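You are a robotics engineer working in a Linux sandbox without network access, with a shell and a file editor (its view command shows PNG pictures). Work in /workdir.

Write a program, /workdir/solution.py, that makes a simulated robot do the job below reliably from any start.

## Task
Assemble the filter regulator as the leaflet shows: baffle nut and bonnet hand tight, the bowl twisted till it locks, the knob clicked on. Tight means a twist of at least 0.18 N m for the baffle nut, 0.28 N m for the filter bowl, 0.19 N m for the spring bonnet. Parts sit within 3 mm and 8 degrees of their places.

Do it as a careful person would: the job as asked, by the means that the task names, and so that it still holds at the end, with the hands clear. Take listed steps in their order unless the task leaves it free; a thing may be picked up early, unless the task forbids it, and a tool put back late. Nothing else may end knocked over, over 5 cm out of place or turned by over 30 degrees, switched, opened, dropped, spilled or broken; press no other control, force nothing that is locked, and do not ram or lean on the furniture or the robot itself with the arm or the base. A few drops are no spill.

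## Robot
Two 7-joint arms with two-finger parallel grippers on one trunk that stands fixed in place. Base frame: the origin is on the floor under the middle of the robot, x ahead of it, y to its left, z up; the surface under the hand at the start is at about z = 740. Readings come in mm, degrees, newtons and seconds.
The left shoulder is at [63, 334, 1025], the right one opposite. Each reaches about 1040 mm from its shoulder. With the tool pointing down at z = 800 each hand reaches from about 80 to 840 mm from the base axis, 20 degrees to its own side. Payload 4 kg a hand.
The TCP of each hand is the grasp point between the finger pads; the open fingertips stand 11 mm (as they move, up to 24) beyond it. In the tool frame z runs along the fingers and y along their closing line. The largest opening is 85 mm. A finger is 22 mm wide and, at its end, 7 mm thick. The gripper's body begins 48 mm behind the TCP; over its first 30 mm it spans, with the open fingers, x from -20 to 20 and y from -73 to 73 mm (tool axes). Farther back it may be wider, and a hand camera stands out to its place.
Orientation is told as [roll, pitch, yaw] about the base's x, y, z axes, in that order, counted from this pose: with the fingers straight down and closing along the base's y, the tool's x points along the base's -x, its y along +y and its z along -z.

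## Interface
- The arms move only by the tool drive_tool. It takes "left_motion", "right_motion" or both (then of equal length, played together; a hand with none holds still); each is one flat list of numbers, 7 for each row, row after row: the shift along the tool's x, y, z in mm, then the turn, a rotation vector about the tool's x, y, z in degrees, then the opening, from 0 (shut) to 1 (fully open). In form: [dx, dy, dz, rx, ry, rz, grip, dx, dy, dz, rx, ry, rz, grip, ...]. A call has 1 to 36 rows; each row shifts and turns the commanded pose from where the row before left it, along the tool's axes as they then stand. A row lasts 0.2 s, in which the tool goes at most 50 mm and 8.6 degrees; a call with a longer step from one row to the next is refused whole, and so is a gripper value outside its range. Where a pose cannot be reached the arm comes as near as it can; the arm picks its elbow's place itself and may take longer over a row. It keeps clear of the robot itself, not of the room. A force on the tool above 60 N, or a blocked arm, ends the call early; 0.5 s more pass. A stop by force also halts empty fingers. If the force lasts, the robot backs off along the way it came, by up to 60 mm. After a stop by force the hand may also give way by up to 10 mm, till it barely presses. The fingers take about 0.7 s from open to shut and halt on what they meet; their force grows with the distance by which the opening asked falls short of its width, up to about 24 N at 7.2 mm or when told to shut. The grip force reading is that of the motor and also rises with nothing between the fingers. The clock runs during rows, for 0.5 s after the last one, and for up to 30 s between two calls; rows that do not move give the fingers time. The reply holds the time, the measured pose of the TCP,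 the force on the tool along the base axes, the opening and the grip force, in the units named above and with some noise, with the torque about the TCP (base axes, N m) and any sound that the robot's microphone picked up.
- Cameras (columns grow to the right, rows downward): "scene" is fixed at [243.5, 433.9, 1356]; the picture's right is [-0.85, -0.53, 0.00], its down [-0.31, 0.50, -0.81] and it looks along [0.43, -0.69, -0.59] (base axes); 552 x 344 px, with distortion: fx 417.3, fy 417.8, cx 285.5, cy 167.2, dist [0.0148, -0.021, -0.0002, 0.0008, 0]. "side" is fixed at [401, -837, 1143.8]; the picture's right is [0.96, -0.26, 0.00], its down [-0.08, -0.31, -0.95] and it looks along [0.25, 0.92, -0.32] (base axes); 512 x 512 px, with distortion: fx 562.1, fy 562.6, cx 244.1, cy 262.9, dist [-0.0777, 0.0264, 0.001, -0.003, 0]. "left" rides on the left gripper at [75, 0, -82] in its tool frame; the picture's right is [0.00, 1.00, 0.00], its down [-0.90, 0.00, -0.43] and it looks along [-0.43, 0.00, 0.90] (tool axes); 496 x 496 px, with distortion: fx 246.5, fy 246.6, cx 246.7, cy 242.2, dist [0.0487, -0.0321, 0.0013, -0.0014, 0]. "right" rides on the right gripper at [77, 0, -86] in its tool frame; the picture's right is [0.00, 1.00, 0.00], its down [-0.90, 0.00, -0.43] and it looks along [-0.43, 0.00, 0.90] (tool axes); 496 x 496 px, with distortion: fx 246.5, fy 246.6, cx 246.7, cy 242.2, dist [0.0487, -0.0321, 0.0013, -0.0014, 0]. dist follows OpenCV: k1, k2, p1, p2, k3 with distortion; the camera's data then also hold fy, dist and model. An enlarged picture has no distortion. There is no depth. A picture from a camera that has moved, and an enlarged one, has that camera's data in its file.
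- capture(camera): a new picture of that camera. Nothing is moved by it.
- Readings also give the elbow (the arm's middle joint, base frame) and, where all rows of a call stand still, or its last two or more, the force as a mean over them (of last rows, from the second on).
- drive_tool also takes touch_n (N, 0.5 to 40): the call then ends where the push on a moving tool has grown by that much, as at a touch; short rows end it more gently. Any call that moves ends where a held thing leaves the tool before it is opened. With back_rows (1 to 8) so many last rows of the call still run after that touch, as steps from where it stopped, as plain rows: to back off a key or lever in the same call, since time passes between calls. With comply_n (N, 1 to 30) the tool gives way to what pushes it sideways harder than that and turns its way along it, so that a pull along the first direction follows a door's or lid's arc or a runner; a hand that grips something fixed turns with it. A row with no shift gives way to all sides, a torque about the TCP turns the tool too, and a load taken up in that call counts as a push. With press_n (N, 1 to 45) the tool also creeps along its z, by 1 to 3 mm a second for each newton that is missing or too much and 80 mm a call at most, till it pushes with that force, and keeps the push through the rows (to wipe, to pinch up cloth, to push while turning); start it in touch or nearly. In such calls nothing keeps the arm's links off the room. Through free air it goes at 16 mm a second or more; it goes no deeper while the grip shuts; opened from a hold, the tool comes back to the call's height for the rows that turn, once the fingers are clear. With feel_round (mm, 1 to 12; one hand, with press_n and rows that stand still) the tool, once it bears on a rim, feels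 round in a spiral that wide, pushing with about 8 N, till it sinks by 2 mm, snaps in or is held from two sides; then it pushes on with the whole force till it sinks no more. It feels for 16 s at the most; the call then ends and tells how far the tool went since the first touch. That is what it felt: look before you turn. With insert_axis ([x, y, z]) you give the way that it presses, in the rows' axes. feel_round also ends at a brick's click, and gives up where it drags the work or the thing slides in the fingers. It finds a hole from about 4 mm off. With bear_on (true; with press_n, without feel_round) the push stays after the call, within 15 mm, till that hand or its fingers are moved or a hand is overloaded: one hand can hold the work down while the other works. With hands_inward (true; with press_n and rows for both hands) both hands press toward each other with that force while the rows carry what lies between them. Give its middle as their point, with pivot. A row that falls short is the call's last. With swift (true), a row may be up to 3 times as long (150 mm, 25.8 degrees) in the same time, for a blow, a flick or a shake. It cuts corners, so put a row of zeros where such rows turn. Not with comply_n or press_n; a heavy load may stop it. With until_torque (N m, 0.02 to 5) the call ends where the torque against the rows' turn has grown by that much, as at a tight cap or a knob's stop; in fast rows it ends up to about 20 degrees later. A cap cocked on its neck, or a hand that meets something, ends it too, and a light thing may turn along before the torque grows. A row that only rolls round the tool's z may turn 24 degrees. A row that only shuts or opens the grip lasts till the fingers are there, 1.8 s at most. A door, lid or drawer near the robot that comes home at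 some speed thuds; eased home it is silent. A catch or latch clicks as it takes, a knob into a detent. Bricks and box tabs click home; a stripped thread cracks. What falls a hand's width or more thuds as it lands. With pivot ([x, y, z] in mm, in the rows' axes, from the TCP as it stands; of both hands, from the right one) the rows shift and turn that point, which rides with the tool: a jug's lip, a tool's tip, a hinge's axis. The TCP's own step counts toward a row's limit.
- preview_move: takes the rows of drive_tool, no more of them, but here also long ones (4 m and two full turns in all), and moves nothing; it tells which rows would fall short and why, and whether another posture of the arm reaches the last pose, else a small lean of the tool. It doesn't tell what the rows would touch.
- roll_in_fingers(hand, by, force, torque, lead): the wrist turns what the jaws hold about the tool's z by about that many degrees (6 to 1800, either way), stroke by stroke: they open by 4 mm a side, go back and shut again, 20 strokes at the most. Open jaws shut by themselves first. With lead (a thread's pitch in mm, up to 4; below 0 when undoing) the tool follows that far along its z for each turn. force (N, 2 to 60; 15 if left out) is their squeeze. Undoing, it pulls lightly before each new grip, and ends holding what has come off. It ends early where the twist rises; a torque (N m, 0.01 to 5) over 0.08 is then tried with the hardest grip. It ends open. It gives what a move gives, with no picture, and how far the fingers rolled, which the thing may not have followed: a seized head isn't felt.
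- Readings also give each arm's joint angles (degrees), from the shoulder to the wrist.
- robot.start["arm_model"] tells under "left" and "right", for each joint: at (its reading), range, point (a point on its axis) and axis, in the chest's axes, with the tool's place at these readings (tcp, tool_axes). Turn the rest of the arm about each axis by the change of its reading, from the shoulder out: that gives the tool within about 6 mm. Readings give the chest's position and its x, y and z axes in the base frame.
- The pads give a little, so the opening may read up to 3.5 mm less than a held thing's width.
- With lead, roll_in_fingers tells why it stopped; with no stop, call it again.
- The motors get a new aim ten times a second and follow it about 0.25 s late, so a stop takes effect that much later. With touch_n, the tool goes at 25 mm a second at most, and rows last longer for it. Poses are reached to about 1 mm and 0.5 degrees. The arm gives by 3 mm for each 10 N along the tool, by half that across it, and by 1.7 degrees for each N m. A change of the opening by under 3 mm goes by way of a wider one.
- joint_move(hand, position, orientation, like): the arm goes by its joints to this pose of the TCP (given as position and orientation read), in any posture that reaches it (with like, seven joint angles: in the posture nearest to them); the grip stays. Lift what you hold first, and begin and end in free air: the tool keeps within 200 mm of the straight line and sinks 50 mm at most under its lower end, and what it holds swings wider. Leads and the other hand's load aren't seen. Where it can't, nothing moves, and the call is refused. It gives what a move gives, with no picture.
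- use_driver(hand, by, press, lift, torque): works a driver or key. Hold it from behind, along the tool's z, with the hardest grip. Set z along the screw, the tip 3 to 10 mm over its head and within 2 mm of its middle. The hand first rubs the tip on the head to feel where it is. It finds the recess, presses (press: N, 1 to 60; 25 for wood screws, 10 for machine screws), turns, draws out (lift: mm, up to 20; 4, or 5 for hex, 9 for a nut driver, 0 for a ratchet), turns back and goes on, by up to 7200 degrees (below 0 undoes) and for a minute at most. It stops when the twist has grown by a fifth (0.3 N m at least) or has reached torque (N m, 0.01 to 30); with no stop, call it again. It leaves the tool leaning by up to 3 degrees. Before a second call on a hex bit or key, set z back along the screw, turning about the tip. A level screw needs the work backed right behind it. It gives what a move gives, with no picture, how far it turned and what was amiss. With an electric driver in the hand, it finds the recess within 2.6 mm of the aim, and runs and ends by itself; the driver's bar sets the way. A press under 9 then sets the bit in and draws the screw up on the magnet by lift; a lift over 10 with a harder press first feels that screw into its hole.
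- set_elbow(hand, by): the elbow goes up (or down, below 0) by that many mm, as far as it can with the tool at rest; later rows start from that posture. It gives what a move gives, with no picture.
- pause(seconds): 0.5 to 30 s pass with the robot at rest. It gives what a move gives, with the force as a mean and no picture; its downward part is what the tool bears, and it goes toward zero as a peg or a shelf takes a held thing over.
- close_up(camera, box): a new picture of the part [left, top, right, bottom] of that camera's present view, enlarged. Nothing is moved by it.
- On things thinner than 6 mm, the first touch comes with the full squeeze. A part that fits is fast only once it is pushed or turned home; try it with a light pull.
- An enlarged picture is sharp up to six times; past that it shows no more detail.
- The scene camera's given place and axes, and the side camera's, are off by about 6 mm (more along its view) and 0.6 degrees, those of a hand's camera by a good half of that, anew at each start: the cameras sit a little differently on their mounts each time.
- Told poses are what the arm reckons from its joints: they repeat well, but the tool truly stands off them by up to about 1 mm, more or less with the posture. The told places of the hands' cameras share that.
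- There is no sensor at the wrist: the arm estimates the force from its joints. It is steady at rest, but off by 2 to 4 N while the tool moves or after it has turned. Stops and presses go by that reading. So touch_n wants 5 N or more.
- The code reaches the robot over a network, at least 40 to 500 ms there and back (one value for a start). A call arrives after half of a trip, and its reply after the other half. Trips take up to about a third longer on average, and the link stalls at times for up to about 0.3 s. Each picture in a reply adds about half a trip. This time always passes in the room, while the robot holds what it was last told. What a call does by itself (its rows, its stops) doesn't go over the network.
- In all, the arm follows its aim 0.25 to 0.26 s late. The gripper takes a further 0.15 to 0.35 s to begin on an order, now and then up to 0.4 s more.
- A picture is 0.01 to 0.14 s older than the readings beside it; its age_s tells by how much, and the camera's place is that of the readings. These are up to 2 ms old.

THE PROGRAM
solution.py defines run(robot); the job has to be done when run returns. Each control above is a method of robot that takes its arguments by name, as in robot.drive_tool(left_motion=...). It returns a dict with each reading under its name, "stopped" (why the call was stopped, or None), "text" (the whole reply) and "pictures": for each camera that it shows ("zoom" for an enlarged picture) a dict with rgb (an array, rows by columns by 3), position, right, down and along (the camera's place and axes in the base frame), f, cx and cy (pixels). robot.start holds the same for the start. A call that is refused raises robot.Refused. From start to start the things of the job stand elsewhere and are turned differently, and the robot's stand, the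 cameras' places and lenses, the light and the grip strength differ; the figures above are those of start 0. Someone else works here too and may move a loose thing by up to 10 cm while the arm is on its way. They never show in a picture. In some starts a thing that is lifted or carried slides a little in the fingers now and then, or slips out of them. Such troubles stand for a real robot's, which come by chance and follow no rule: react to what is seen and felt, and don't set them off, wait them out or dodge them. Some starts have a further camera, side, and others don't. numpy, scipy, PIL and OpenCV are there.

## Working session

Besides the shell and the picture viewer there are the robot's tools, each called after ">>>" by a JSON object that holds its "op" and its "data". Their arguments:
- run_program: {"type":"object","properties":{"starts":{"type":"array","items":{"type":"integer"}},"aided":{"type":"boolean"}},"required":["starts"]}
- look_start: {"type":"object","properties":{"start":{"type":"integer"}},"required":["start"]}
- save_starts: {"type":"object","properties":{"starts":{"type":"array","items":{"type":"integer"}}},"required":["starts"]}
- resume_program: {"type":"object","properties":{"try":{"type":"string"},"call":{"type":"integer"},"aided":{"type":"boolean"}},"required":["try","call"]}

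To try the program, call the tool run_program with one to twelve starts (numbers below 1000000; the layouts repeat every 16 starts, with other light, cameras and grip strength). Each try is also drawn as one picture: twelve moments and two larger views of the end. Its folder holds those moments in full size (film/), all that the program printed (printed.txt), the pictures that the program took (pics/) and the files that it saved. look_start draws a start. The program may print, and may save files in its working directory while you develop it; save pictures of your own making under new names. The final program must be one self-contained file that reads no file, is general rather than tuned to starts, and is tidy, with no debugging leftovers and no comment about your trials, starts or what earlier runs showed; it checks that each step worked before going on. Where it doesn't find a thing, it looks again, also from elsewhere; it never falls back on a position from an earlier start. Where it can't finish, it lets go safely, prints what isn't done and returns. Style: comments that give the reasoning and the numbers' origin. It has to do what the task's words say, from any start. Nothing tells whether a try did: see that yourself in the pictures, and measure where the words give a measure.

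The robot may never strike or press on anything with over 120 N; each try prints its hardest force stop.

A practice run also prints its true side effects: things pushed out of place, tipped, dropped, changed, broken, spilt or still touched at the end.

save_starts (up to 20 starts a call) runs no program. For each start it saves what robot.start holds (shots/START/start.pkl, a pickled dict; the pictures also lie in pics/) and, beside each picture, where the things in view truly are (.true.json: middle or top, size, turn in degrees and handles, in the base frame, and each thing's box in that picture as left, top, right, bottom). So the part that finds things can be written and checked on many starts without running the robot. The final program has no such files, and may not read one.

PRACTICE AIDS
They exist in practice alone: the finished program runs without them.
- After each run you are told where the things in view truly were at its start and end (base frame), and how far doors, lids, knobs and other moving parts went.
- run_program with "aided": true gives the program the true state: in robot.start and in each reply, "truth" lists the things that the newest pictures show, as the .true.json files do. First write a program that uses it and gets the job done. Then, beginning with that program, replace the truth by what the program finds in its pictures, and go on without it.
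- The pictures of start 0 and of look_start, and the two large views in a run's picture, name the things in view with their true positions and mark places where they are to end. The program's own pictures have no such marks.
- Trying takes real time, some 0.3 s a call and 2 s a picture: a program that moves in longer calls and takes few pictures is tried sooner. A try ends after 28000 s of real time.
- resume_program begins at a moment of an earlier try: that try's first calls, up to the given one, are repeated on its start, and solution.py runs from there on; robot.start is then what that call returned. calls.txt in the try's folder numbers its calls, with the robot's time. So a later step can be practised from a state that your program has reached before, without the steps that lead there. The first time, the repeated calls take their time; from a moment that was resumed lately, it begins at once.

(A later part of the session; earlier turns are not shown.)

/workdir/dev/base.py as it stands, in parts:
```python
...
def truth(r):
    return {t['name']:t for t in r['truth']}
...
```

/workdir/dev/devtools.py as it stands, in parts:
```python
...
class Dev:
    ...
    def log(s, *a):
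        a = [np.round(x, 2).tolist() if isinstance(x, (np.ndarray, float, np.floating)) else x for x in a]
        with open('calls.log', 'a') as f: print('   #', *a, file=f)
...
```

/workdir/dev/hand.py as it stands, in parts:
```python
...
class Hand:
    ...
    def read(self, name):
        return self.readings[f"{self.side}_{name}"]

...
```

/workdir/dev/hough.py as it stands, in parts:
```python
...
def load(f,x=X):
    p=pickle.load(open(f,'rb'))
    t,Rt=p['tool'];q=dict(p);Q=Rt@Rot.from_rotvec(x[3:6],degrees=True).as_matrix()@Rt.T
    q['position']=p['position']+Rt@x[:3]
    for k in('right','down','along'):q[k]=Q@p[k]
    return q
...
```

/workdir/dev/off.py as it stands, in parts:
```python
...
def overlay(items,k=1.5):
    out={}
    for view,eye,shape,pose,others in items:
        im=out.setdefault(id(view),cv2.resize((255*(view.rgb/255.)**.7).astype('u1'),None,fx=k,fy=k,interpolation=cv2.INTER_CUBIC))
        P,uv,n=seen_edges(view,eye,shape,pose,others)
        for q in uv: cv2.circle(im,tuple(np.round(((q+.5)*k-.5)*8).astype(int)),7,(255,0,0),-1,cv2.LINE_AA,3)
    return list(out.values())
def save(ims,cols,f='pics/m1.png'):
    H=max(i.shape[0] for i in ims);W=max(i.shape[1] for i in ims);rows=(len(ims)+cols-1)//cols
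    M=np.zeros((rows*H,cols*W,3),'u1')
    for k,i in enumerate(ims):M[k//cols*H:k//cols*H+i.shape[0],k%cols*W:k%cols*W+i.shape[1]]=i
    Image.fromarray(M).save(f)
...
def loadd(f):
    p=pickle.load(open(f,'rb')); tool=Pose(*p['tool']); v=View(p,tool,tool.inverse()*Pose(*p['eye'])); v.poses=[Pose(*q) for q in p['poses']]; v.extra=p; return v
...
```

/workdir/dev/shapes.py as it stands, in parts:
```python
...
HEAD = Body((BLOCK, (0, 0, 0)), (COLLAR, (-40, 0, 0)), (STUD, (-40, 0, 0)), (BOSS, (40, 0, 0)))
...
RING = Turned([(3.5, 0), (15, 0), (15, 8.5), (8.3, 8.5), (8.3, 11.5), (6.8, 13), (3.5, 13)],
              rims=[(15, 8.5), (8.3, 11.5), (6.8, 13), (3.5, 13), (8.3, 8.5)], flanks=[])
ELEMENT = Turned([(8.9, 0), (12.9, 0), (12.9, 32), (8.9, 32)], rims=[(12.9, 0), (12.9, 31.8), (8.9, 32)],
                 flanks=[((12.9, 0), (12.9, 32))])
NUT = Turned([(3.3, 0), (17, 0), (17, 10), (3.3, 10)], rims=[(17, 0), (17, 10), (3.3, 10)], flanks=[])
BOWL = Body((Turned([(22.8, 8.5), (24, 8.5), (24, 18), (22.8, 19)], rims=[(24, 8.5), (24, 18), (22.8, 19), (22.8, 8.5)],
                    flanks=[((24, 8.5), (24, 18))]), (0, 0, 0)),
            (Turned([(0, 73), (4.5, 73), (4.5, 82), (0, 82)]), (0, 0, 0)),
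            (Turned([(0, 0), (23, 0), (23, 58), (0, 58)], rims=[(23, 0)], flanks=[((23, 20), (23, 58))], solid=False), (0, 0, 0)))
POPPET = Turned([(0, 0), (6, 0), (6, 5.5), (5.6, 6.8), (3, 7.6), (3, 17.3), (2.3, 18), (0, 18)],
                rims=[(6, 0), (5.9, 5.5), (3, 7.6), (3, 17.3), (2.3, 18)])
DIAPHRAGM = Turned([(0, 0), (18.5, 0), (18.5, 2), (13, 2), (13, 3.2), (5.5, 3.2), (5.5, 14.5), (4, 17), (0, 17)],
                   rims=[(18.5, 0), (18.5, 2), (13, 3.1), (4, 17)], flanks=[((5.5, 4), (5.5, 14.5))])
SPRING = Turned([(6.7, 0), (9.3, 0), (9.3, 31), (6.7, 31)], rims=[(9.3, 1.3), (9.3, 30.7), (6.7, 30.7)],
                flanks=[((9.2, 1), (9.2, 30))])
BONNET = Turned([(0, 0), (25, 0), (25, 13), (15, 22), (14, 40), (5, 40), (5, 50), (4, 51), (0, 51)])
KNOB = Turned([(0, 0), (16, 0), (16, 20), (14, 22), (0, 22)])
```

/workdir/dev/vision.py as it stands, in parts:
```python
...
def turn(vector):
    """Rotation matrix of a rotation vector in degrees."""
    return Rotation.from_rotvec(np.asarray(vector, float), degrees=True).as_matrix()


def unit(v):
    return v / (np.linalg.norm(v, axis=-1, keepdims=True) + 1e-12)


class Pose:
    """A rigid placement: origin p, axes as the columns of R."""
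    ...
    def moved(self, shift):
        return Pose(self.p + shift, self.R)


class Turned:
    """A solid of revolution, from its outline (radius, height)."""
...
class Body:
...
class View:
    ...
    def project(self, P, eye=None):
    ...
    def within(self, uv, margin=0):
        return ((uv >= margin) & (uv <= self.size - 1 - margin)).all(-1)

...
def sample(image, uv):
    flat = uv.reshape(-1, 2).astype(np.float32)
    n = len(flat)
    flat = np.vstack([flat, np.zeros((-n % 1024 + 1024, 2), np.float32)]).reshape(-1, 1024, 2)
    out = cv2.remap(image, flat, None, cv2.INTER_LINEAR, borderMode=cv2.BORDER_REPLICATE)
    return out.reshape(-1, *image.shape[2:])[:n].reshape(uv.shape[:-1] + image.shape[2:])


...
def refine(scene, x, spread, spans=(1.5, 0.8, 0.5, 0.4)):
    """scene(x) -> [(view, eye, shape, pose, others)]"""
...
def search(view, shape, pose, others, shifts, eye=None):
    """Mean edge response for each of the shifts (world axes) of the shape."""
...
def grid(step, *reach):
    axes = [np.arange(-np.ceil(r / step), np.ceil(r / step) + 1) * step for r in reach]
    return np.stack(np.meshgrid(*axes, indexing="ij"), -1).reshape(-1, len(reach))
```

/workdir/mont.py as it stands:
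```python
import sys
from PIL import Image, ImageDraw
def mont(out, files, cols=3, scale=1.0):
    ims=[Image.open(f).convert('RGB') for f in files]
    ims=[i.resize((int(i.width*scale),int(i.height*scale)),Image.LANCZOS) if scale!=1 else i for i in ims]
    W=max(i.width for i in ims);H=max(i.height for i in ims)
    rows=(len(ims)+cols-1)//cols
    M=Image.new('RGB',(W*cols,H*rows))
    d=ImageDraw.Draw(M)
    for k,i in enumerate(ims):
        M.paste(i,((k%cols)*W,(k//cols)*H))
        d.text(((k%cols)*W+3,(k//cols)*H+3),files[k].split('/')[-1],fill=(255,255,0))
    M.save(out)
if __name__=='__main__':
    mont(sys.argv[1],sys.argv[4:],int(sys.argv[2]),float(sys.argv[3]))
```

```bash
cd /workdir && python3 mont.py pics/m1.png 4 0.85 $(for i in 0 3 7 12; do echo runs/014_start$i/d001*.jpg runs/014_start$i/d002*.jpg; done); python3 mont.py pics/m2.png 11 0.33 $(for i in 0 1 3 5 7 8 10 12; do for n in swirl_ring filter_element baffle_nut filter_bowl valve_poppet diaphragm range_spring spring_bonnet setting_knob regulator_head cylinder_cap; do ls runs/014_start$i/d*_$n.jpg; done; done); grep -h "# cal" runs/014*/calls.log
```

```text
   # cal [8.06, 0.75, -10.15, 0.01, -0.0, -0.13] 0.99
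   # cal [-4.98, 0.39, 1.93, 0.0, 0.0, -0.27] 0.96
   # cal [1.0, -0.3, -2.11, 0.01, 0.0, -0.17] 1.0
   # cal [-0.31, -0.6, -4.61, 0.01, -0.0, -0.28] 0.95
   # cal [-0.98, -0.88, 1.54, -0.01, -0.01, 0.28] 0.98
   # cal [0.6, -2.46, -2.46, 0.01, -0.0, 0.06] 0.97
   # cal [2.75, -4.59, 1.03, -0.01, -0.0, 0.14] 0.97
   # cal [1.91, -0.87, -6.67, 0.01, -0.0, -0.06] 0.92
   # cal [3.49, -0.25, -3.59, -0.01, -0.0, -0.39] 0.83
   # cal [-2.47, -4.23, 1.27, 0.01, -0.0, -0.37] 0.99
   # cal [0.19, -1.66, -1.4, -0.01, -0.0, 0.02] 0.94
   # cal [1.03, -0.43, 0.26, 0.0, 0.01, 0.31] 0.98
   # cal [-4.34, -1.27, 8.72, 0.01, -0.0, -0.23] 0.94
   # cal [-1.06, -2.52, 0.1, 0.01, -0.0, -0.31] 0.98
   # cal [0.28, -0.45, 0.07, 0.01, 0.01, -0.19] 0.97
   # cal [-0.64, -0.15, -6.98, -0.0, -0.0, 0.33] 0.96
```

View /workdir/pics/m1.png

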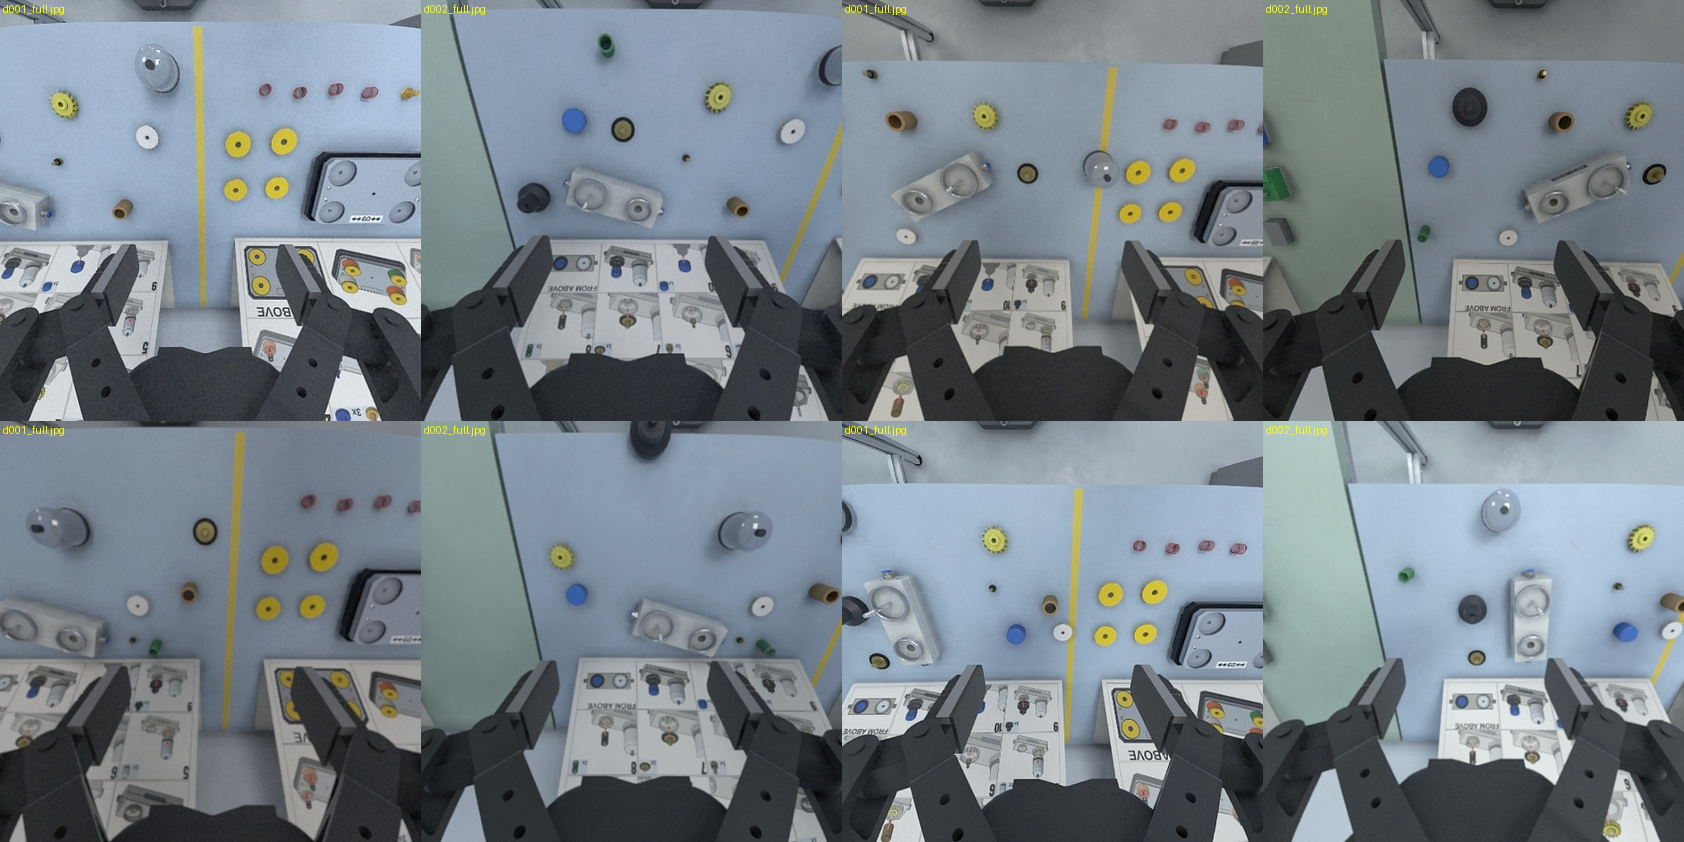

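View /workdir/pics/m2.png

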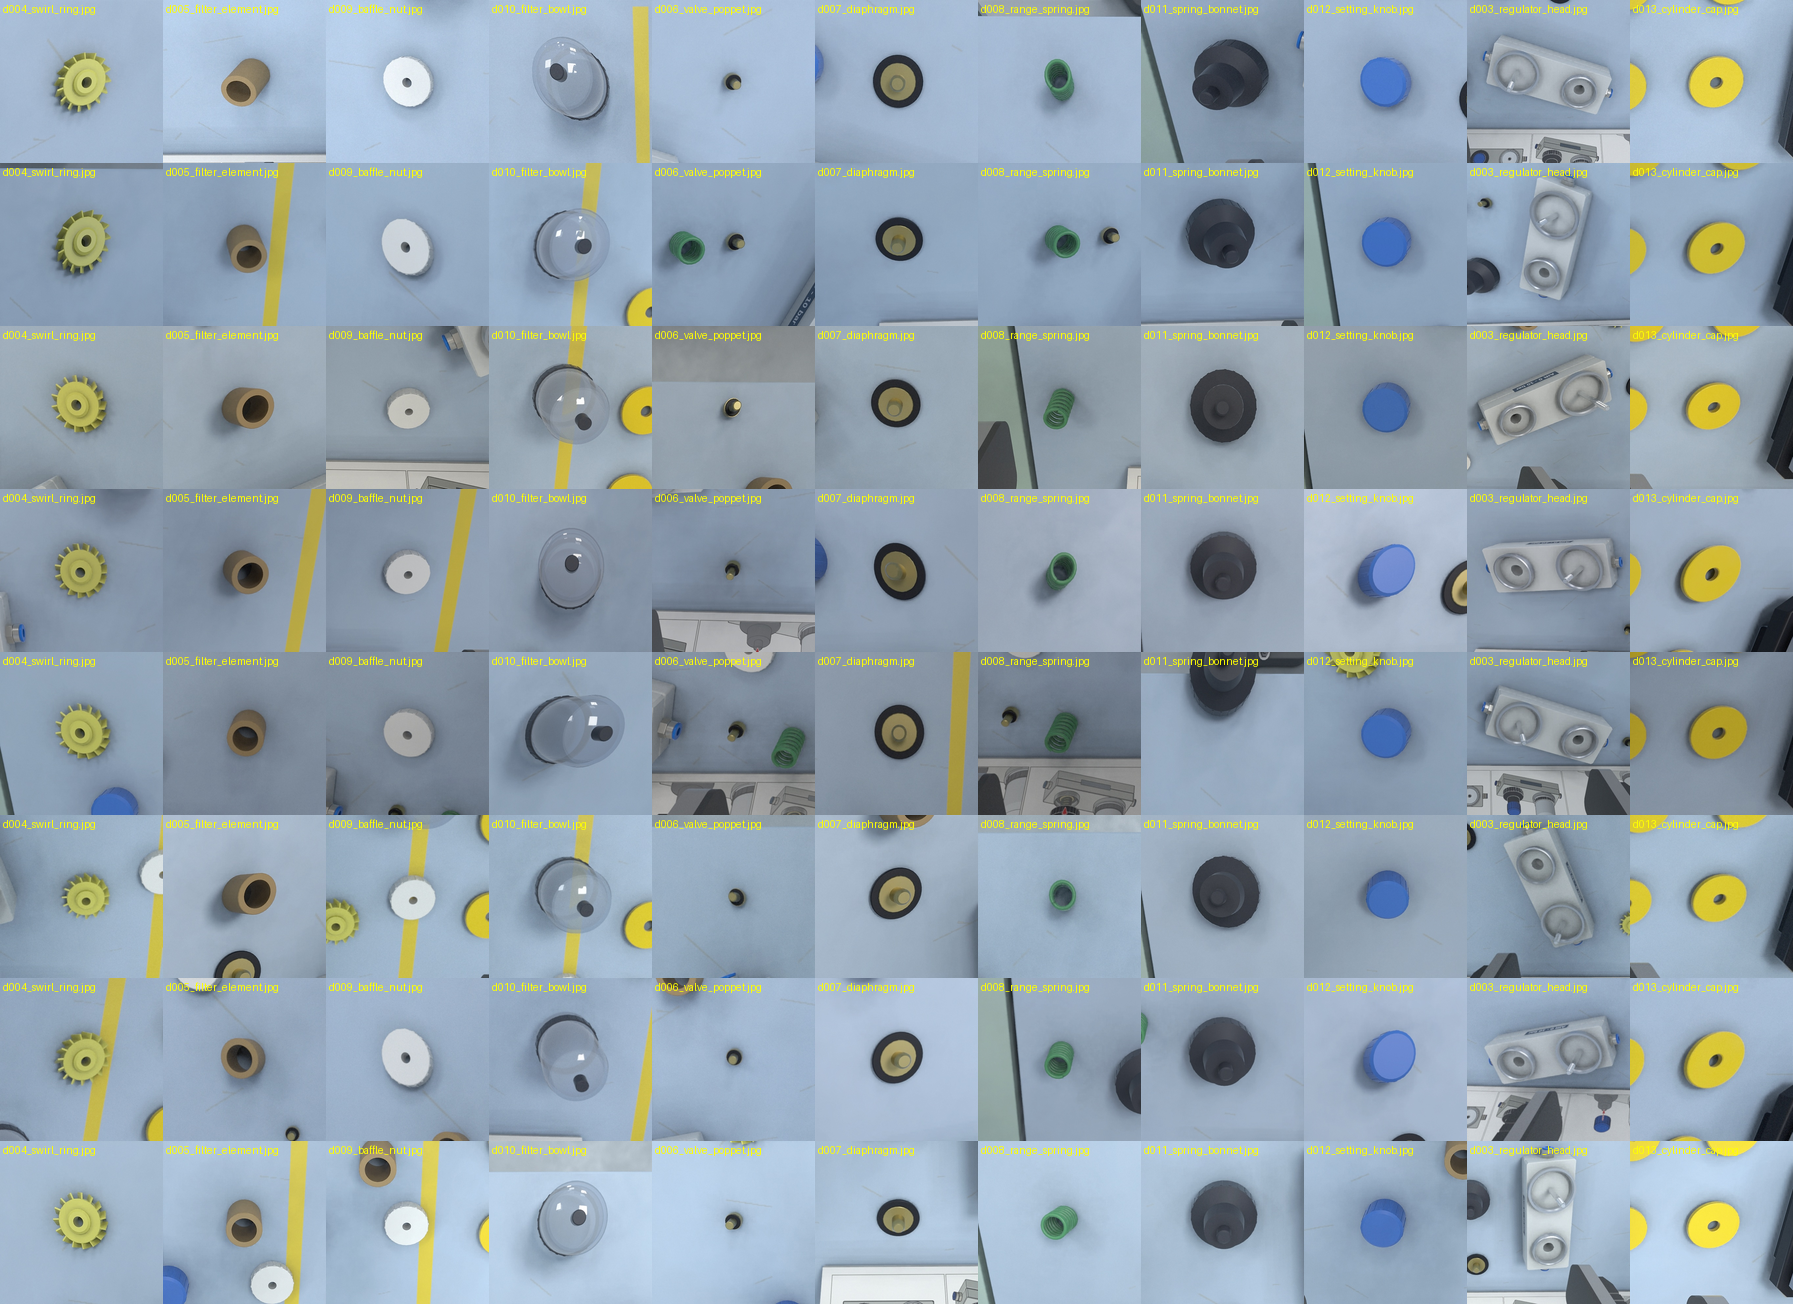

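```bash
cd /workdir && cat > dev/c3.py <<'EOF'
exec(open('dev/off.py').read())
import glob
S={'swirl ring':(RING,[('lime',5,7,13),('lime',9.5,14,8.5)]),'filter element':(ELEMENT,[('brown',9.7,12,32)]),'baffle nut':(NUT,[('white',5,15,10)]),'valve poppet':(POPPET,[('brass',0,1.6,18),('blackp',4,5,7)]),
'diaphragm':(DIAPHRAGM,[('black',14.3,17.3,2),('brass',7,12,3.2)]),'range spring':(SPRING,[('green',7.3,8.7,31)]),'spring bonnet':(BONNET,[('black',16,24,17),('black',6,13,40)]),'setting knob':(KNOB,[('blue',0,13,22)]),'filter bowl':(BOWL,[('black',0,3,80)]),'regulator head':(HEAD,[('grey',0,10,36)]),'cylinder cap':(NUT,[('cap',7,15,8)])}
def feat(rgb):
    L=np.log(rgb.astype('f4')+8); return np.stack([L.mean(-1),L[...,0]-L[...,1],L[...,2]-(L[...,0]+L[...,1])/2],-1)
out={}
for d in sorted(glob.glob('runs/014_*')):
    T=pickle.load(open(d+'/truth.pkl','rb'))
    for f in sorted(glob.glob(d+'/d*.pkl')):
        v=loadd(f); n=v.extra['name_']
        if n not in S: continue
        shape,paints=S[n]; P=Pose([*T[n]['centre'][:2],740],turn([0,0,T[n]['yaw']])); sh=grid(.5,6,6,0); P=P.moved(sh[search(v,shape,P,[],sh).argmax()])
        y,q=refine(lambda y:[(v,v.eye,shape,P.moved(y),[])],[0,0,0],[3,3,.5]); P=P.moved(y)
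        F=feat(v.rgb); bg=np.median(F.reshape(-1,3),0); out.setdefault(('bg',''),[]).append(bg); out.setdefault((n,'q'),[]).append([q,*(P.p-T[n]['centre'])[:2]])
        for name,r0,r1,z in paints:
            r=np.random.uniform(r0,r1,200);a=np.random.uniform(0,6.28,200); Q=P.out(np.stack([r*np.cos(a),r*np.sin(a),z+0*r],1))
            out.setdefault((n,name,z),[]).append(np.median(sample(F,v.project(Q)),0)-bg)
for k,v in out.items(): v=np.array(v); print(k,'mean',v.mean(0),'min',v.min(0),'max',v.max(0))
EOF
python3 dev/c3.py
```

```text
('bg', '') mean [ 5.   -0.15  0.22] min [ 4.57 -0.2   0.14] max [ 5.26 -0.1   0.29]
('regulator head', 'q') mean [ 0.64 -0.31 -0.13] min [ 0.47 -1.76 -1.38] max [0.78 1.98 1.57]
('regulator head', 'grey', 36) mean [ 0.17  0.09 -0.15] min [ 0.1   0.04 -0.18] max [ 0.22  0.11 -0.07]
('swirl ring', 'q') mean [ 0.84 -1.05 -0.17] min [ 0.76 -2.83 -1.31] max [0.9  0.61 2.09]
('swirl ring', 'lime', 13) mean [-0.08  0.15 -1.01] min [-0.11  0.13 -1.08] max [-0.03  0.16 -0.84]
('swirl ring', 'lime', 8.5) mean [-0.12  0.15 -1.01] min [-0.14  0.14 -1.09] max [-0.07  0.16 -0.83]
('filter element', 'q') mean [ 0.91 -0.48  0.04] min [ 0.87 -1.98 -0.97] max [0.97 1.65 1.06]
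('filter element', 'brown', 32) mean [-0.42  0.33 -0.68] min [-0.47  0.32 -0.69] max [-0.38  0.34 -0.66]
('valve poppet', 'q') mean [ 0.46 -0.42 -0.25] min [ 0.33 -2.39 -2.57] max [0.66 0.8  1.  ]
('valve poppet', 'brass', 18) mean [-0.33  0.21 -0.69] min [-0.52  0.19 -0.7 ] max [ 0.24  0.22 -0.66]
('valve poppet', 'blackp', 7) mean [-1.67  0.11 -0.1 ] min [-1.81  0.09 -0.15] max [-1.21  0.12 -0.06]
('diaphragm', 'q') mean [ 0.82 -0.71  0.23] min [ 0.67 -1.93 -1.37] max [1.   0.75 1.58]
('diaphragm', 'black', 2) mean [-1.65  0.09 -0.06] min [-1.78  0.08 -0.1 ] max [-1.55  0.11 -0.03]
('diaphragm', 'brass', 3.2) mean [-0.48  0.22 -0.71] min [-0.67  0.21 -0.74] max [-0.33  0.24 -0.68]
('range spring', 'q') mean [ 0.68 -0.97  0.35] min [ 0.61 -2.85 -0.26] max [0.77 0.18 1.42]
('range spring', 'green', 31) mean [-0.65 -0.47 -0.29] min [-0.68 -0.53 -0.3 ] max [-0.63 -0.41 -0.28]
('baffle nut', 'q') mean [ 0.67 -0.1  -0.27] min [ 0.63 -1.44 -1.62] max [0.79 1.45 2.25]
('baffle nut', 'white', 10) mean [ 0.29  0.13 -0.2 ] min [ 0.24  0.12 -0.22] max [ 0.32  0.14 -0.2 ]
('filter bowl', 'q') mean [ 0.47 -0.61 -0.15] min [ 0.38 -2.19 -1.08] max [0.55 0.84 1.17]
('filter bowl', 'black', 80) mean [-1.07  0.08 -0.06] min [-1.16  0.07 -0.09] max [-0.95  0.1  -0.04]
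('spring bonnet', 'q') mean [ 0.67 -0.79  0.06] min [ 0.58 -3.2  -0.56] max [0.81 0.95 0.46]
('spring bonnet', 'black', 17) mean [-1.26  0.07 -0.03] min [-1.43  0.06 -0.05] max [-1.12  0.09 -0.02]
('spring bonnet', 'black', 40) mean [-1.21  0.08 -0.05] min [-1.25  0.07 -0.1 ] max [-1.07  0.1  -0.04]
('setting knob', 'q') mean [ 0.82 -0.78  0.13] min [ 0.76 -2.44 -1.83] max [0.89 0.43 1.03]
('setting knob', 'blue', 22) mean [-0.44 -0.38  0.7 ] min [-0.5  -0.47  0.49] max [-0.29 -0.18  0.79]
('cylinder cap', 'q') mean [ 0.18 -0.29 -2.66] min [ 0.12 -2.08 -5.52] max [0.24 3.19 3.57]
('cylinder cap', 'cap', 8) mean [-0.36  0.28 -1.98] min [-0.39  0.27 -2.1 ] max [-0.32  0.3  -1.87]
```

```bash
cd /workdir && cat > dev/c4.py <<'EOF'
exec(open('dev/off.py').read())
import glob
def feat(rgb):
    L=np.log(rgb.astype('f4')+8); return np.stack([L.mean(-1),L[...,0]-L[...,1],L[...,2]-(L[...,0]+L[...,1])/2],-1)
G=np.stack(np.meshgrid(np.arange(400,840,2.),np.arange(-450,400,2.),[740.],indexing='ij'),-1)[:,:,0]
ims=[]
for d in sorted(glob.glob('runs/014_*')):
    for k in (1,2):
        v=loadd(d+f'/d00{k}.pkl'); uv=v.project(G); F=sample(cv2.GaussianBlur(feat(v.rgb),(0,0),.6),uv); ok=v.within(uv)
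        bg=np.median(F[ok&(abs(G[...,1])<200)&(abs(G[...,0]-650)<130)],0); F=F-bg
        ims.append((np.clip(128+F*[200,500,400],0,255)*ok[...,None]).astype('u1'))
save(ims,4)
EOF
python3 dev/c4.py
```

```text
(no output)
```

View /workdir/pics/m1.png

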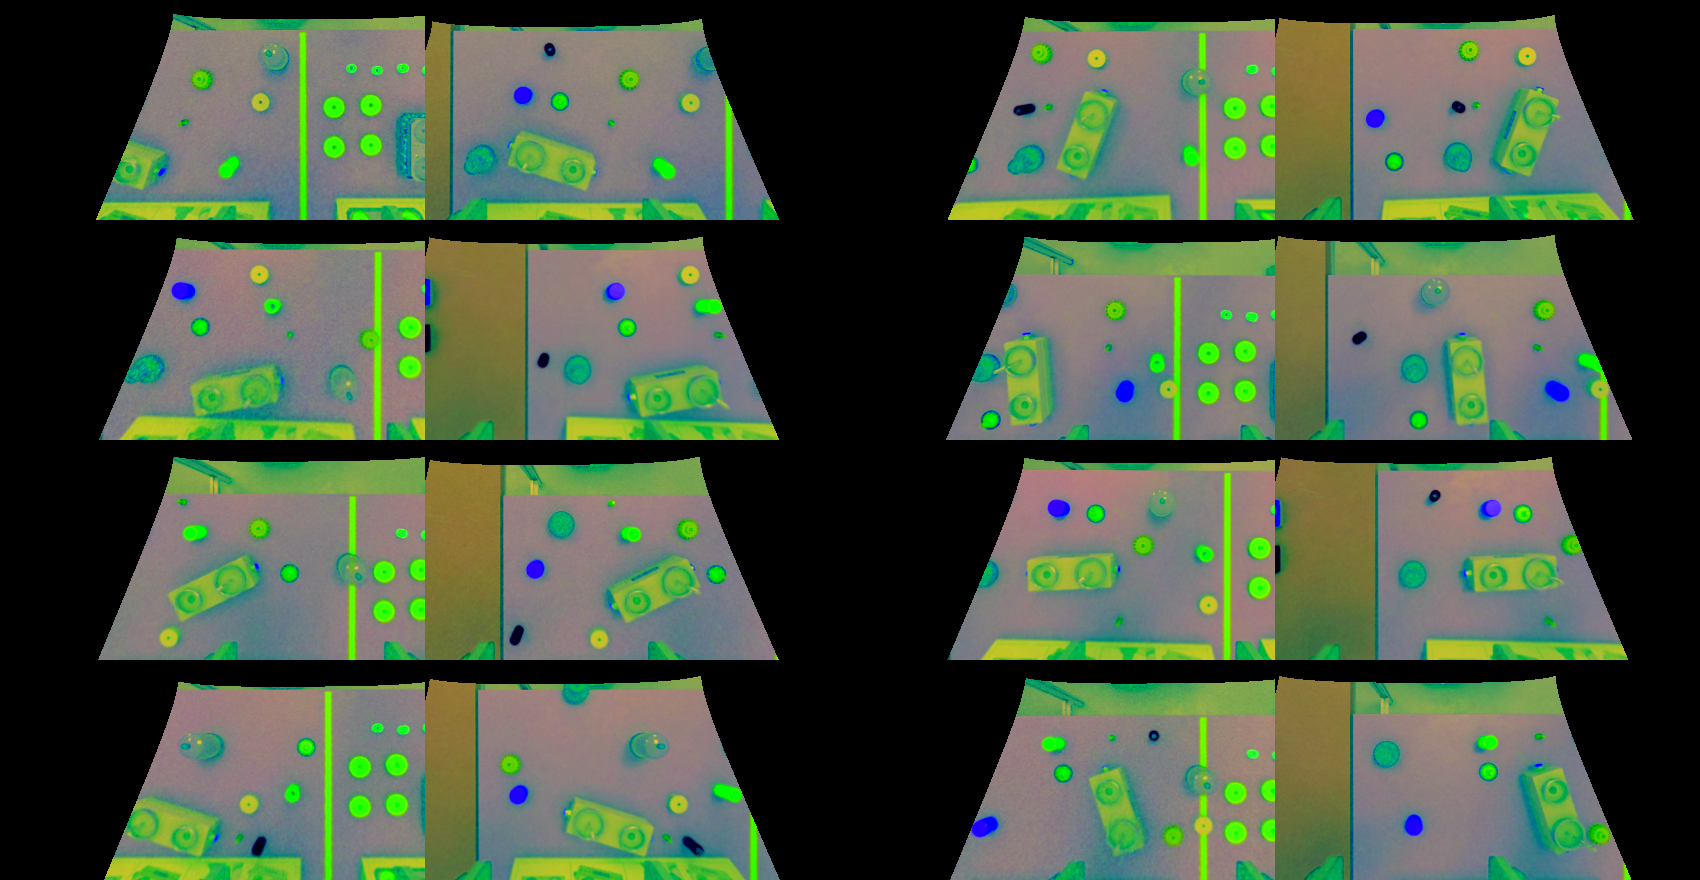

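```bash
cd /workdir && ls runs/004_start0/*.pkl | tr '\n' ' '; cat > dev/c5.py <<'EOF'
exec(open('dev/off.py').read())
import glob
class Dome:
    def __init__(s,r,foot,top): s.r,s.foot,s.k=r,foot,np.array([1,1,(top-foot)/r])
    def inside(s,P):
        q=(P-[0,0,s.foot])/s.k; return (q[...,2]>0)&(np.linalg.norm(q,axis=-1)<s.r-.3)
    def edges(s,eye,gap):
        e=(eye-[0,0,s.foot])/s.k; d=np.linalg.norm(e); u=unit(np.cross(e,[.01,.02,1])); v=np.cross(e/d,u)
        a=np.arange(0,2*np.pi,gap/s.r)[:,None]
        P=e*(s.r/d)**2+s.r*np.sqrt(1-(s.r/d)**2)*(u*np.cos(a)+v*np.sin(a)); k=P[:,2]>0
        return (P*s.k+[0,0,s.foot])[k],unit((v*np.cos(a)-u*np.sin(a))*s.k)[k]
def bowl(r=23,foot=56,top=74,b0=8.5,b1=18,br=24,pr=4.5,pt=82):
    return Body((Turned([(0,0),(r,0),(r,b0),(br,b0),(br,b1),(r,b1+.8),(r,foot),(0,foot)],rims=[(r,0),(br,b0),(br,b1),(r,b1+.8)],flanks=[((br,b0),(br,b1)),((r,b1+2),(r,foot))]),(0,0,0)),(Dome(r,foot,top),(0,0,0)),(Turned([(0,top-.3),(pr,top-.3),(pr,pt),(0,pt)]),(0,0,0)))
V=[]
for d in sorted(glob.glob('runs/014_*'))[:8]:
    T=pickle.load(open(d+'/truth.pkl','rb'))
    for f in sorted(glob.glob(d+'/d*.pkl')):
        v=loadd(f)
        if v.extra['name_']=='filter bowl': V.append((v,Pose([*T['filter bowl']['centre'][:2],740])))
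for k in (1,2):
    v=loadd(f'runs/011_start2/d00{k}.pkl'); V.append((v,v.poses[0]))
def fit(B,v,P):
    sh=grid(.5,4,4,0); P=P.moved(sh[search(v,B,P,[],sh).argmax()])
    y,q=refine(lambda y:[(v,v.eye,B,Pose(P.p+y[:3],turn([y[3],y[4],0])),[])],[0]*5,[3,3,1,.3,.3],spans=(.8,.5,.4)); P=Pose(P.p+y[:3],turn([y[3],y[4],0]))
    return P,q,search(v,B,P,[],np.zeros((1,3)))[0]
par=dict(r=23,foot=56,top=74,b0=8.5,b1=18,br=24,pr=4.5,pt=82)
def total(p):
    B=bowl(**p); return np.mean([sum(fit(B,v,P)[1:]) for v,P in V])
best=total(par)
for it in range(2):
  for k,st in dict(foot=2,top=1,r=.2,b0=.5,b1=.5,br=.2,pr=.15,pt=.7).items():
    for sg in (1,-1):
        while True:
            p=dict(par); p[k]+=sg*st; t=total(p)
            if t>best: best,par=t,p
            else: break
  print(par,best)
B=bowl(**par); R=[fit(B,v,P) for v,P in V]; print([round(r[1],2) for r in R])
save([overlay([(v,v.eye,B,r[0],[])],.8)[0] for (v,_),r in zip(V,R)],5)
EOF
time python3 dev/c5.py
```

```text
runs/004_start0/bonnet_s.pkl runs/004_start0/boss0.pkl runs/004_start0/boss1.pkl runs/004_start0/boss2.pkl runs/004_start0/boss3.pkl runs/004_start0/bowl_f.pkl runs/004_start0/diaphragm_d.pkl runs/004_start0/element_f.pkl runs/004_start0/full0.pkl runs/004_start0/full1.pkl runs/004_start0/full2.pkl runs/004_start0/full3.pkl runs/004_start0/knob_s.pkl runs/004_start0/nut_b.pkl runs/004_start0/poppet_v.pkl runs/004_start0/ring_s.pkl runs/004_start0/spring_r.pkl runs/004_start0/stud0.pkl runs/004_start0/stud1.pkl runs/004_start0/stud2.pkl runs/004_start0/stud3.pkl {'r': 23, 'foot': 56, 'top': 73, 'b0': 8.5, 'b1': 18, 'br': 24.2, 'pr': 4.35, 'pt': 81.3} 1.5911686193093009
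{'r': 23, 'foot': 56, 'top': 72, 'b0': 9.5, 'b1': 18, 'br': 24.2, 'pr': 4.35, 'pt': 81.3} 1.632191300821285
[np.float64(0.75), np.float64(0.79), np.float64(0.61), np.float64(0.85), np.float64(0.68), np.float64(0.81), np.float64(0.69), np.float64(0.71), np.float64(0.64), np.float64(0.64)]
real	0m16.591s
user	0m15.837s
sys	0m0.823s
```

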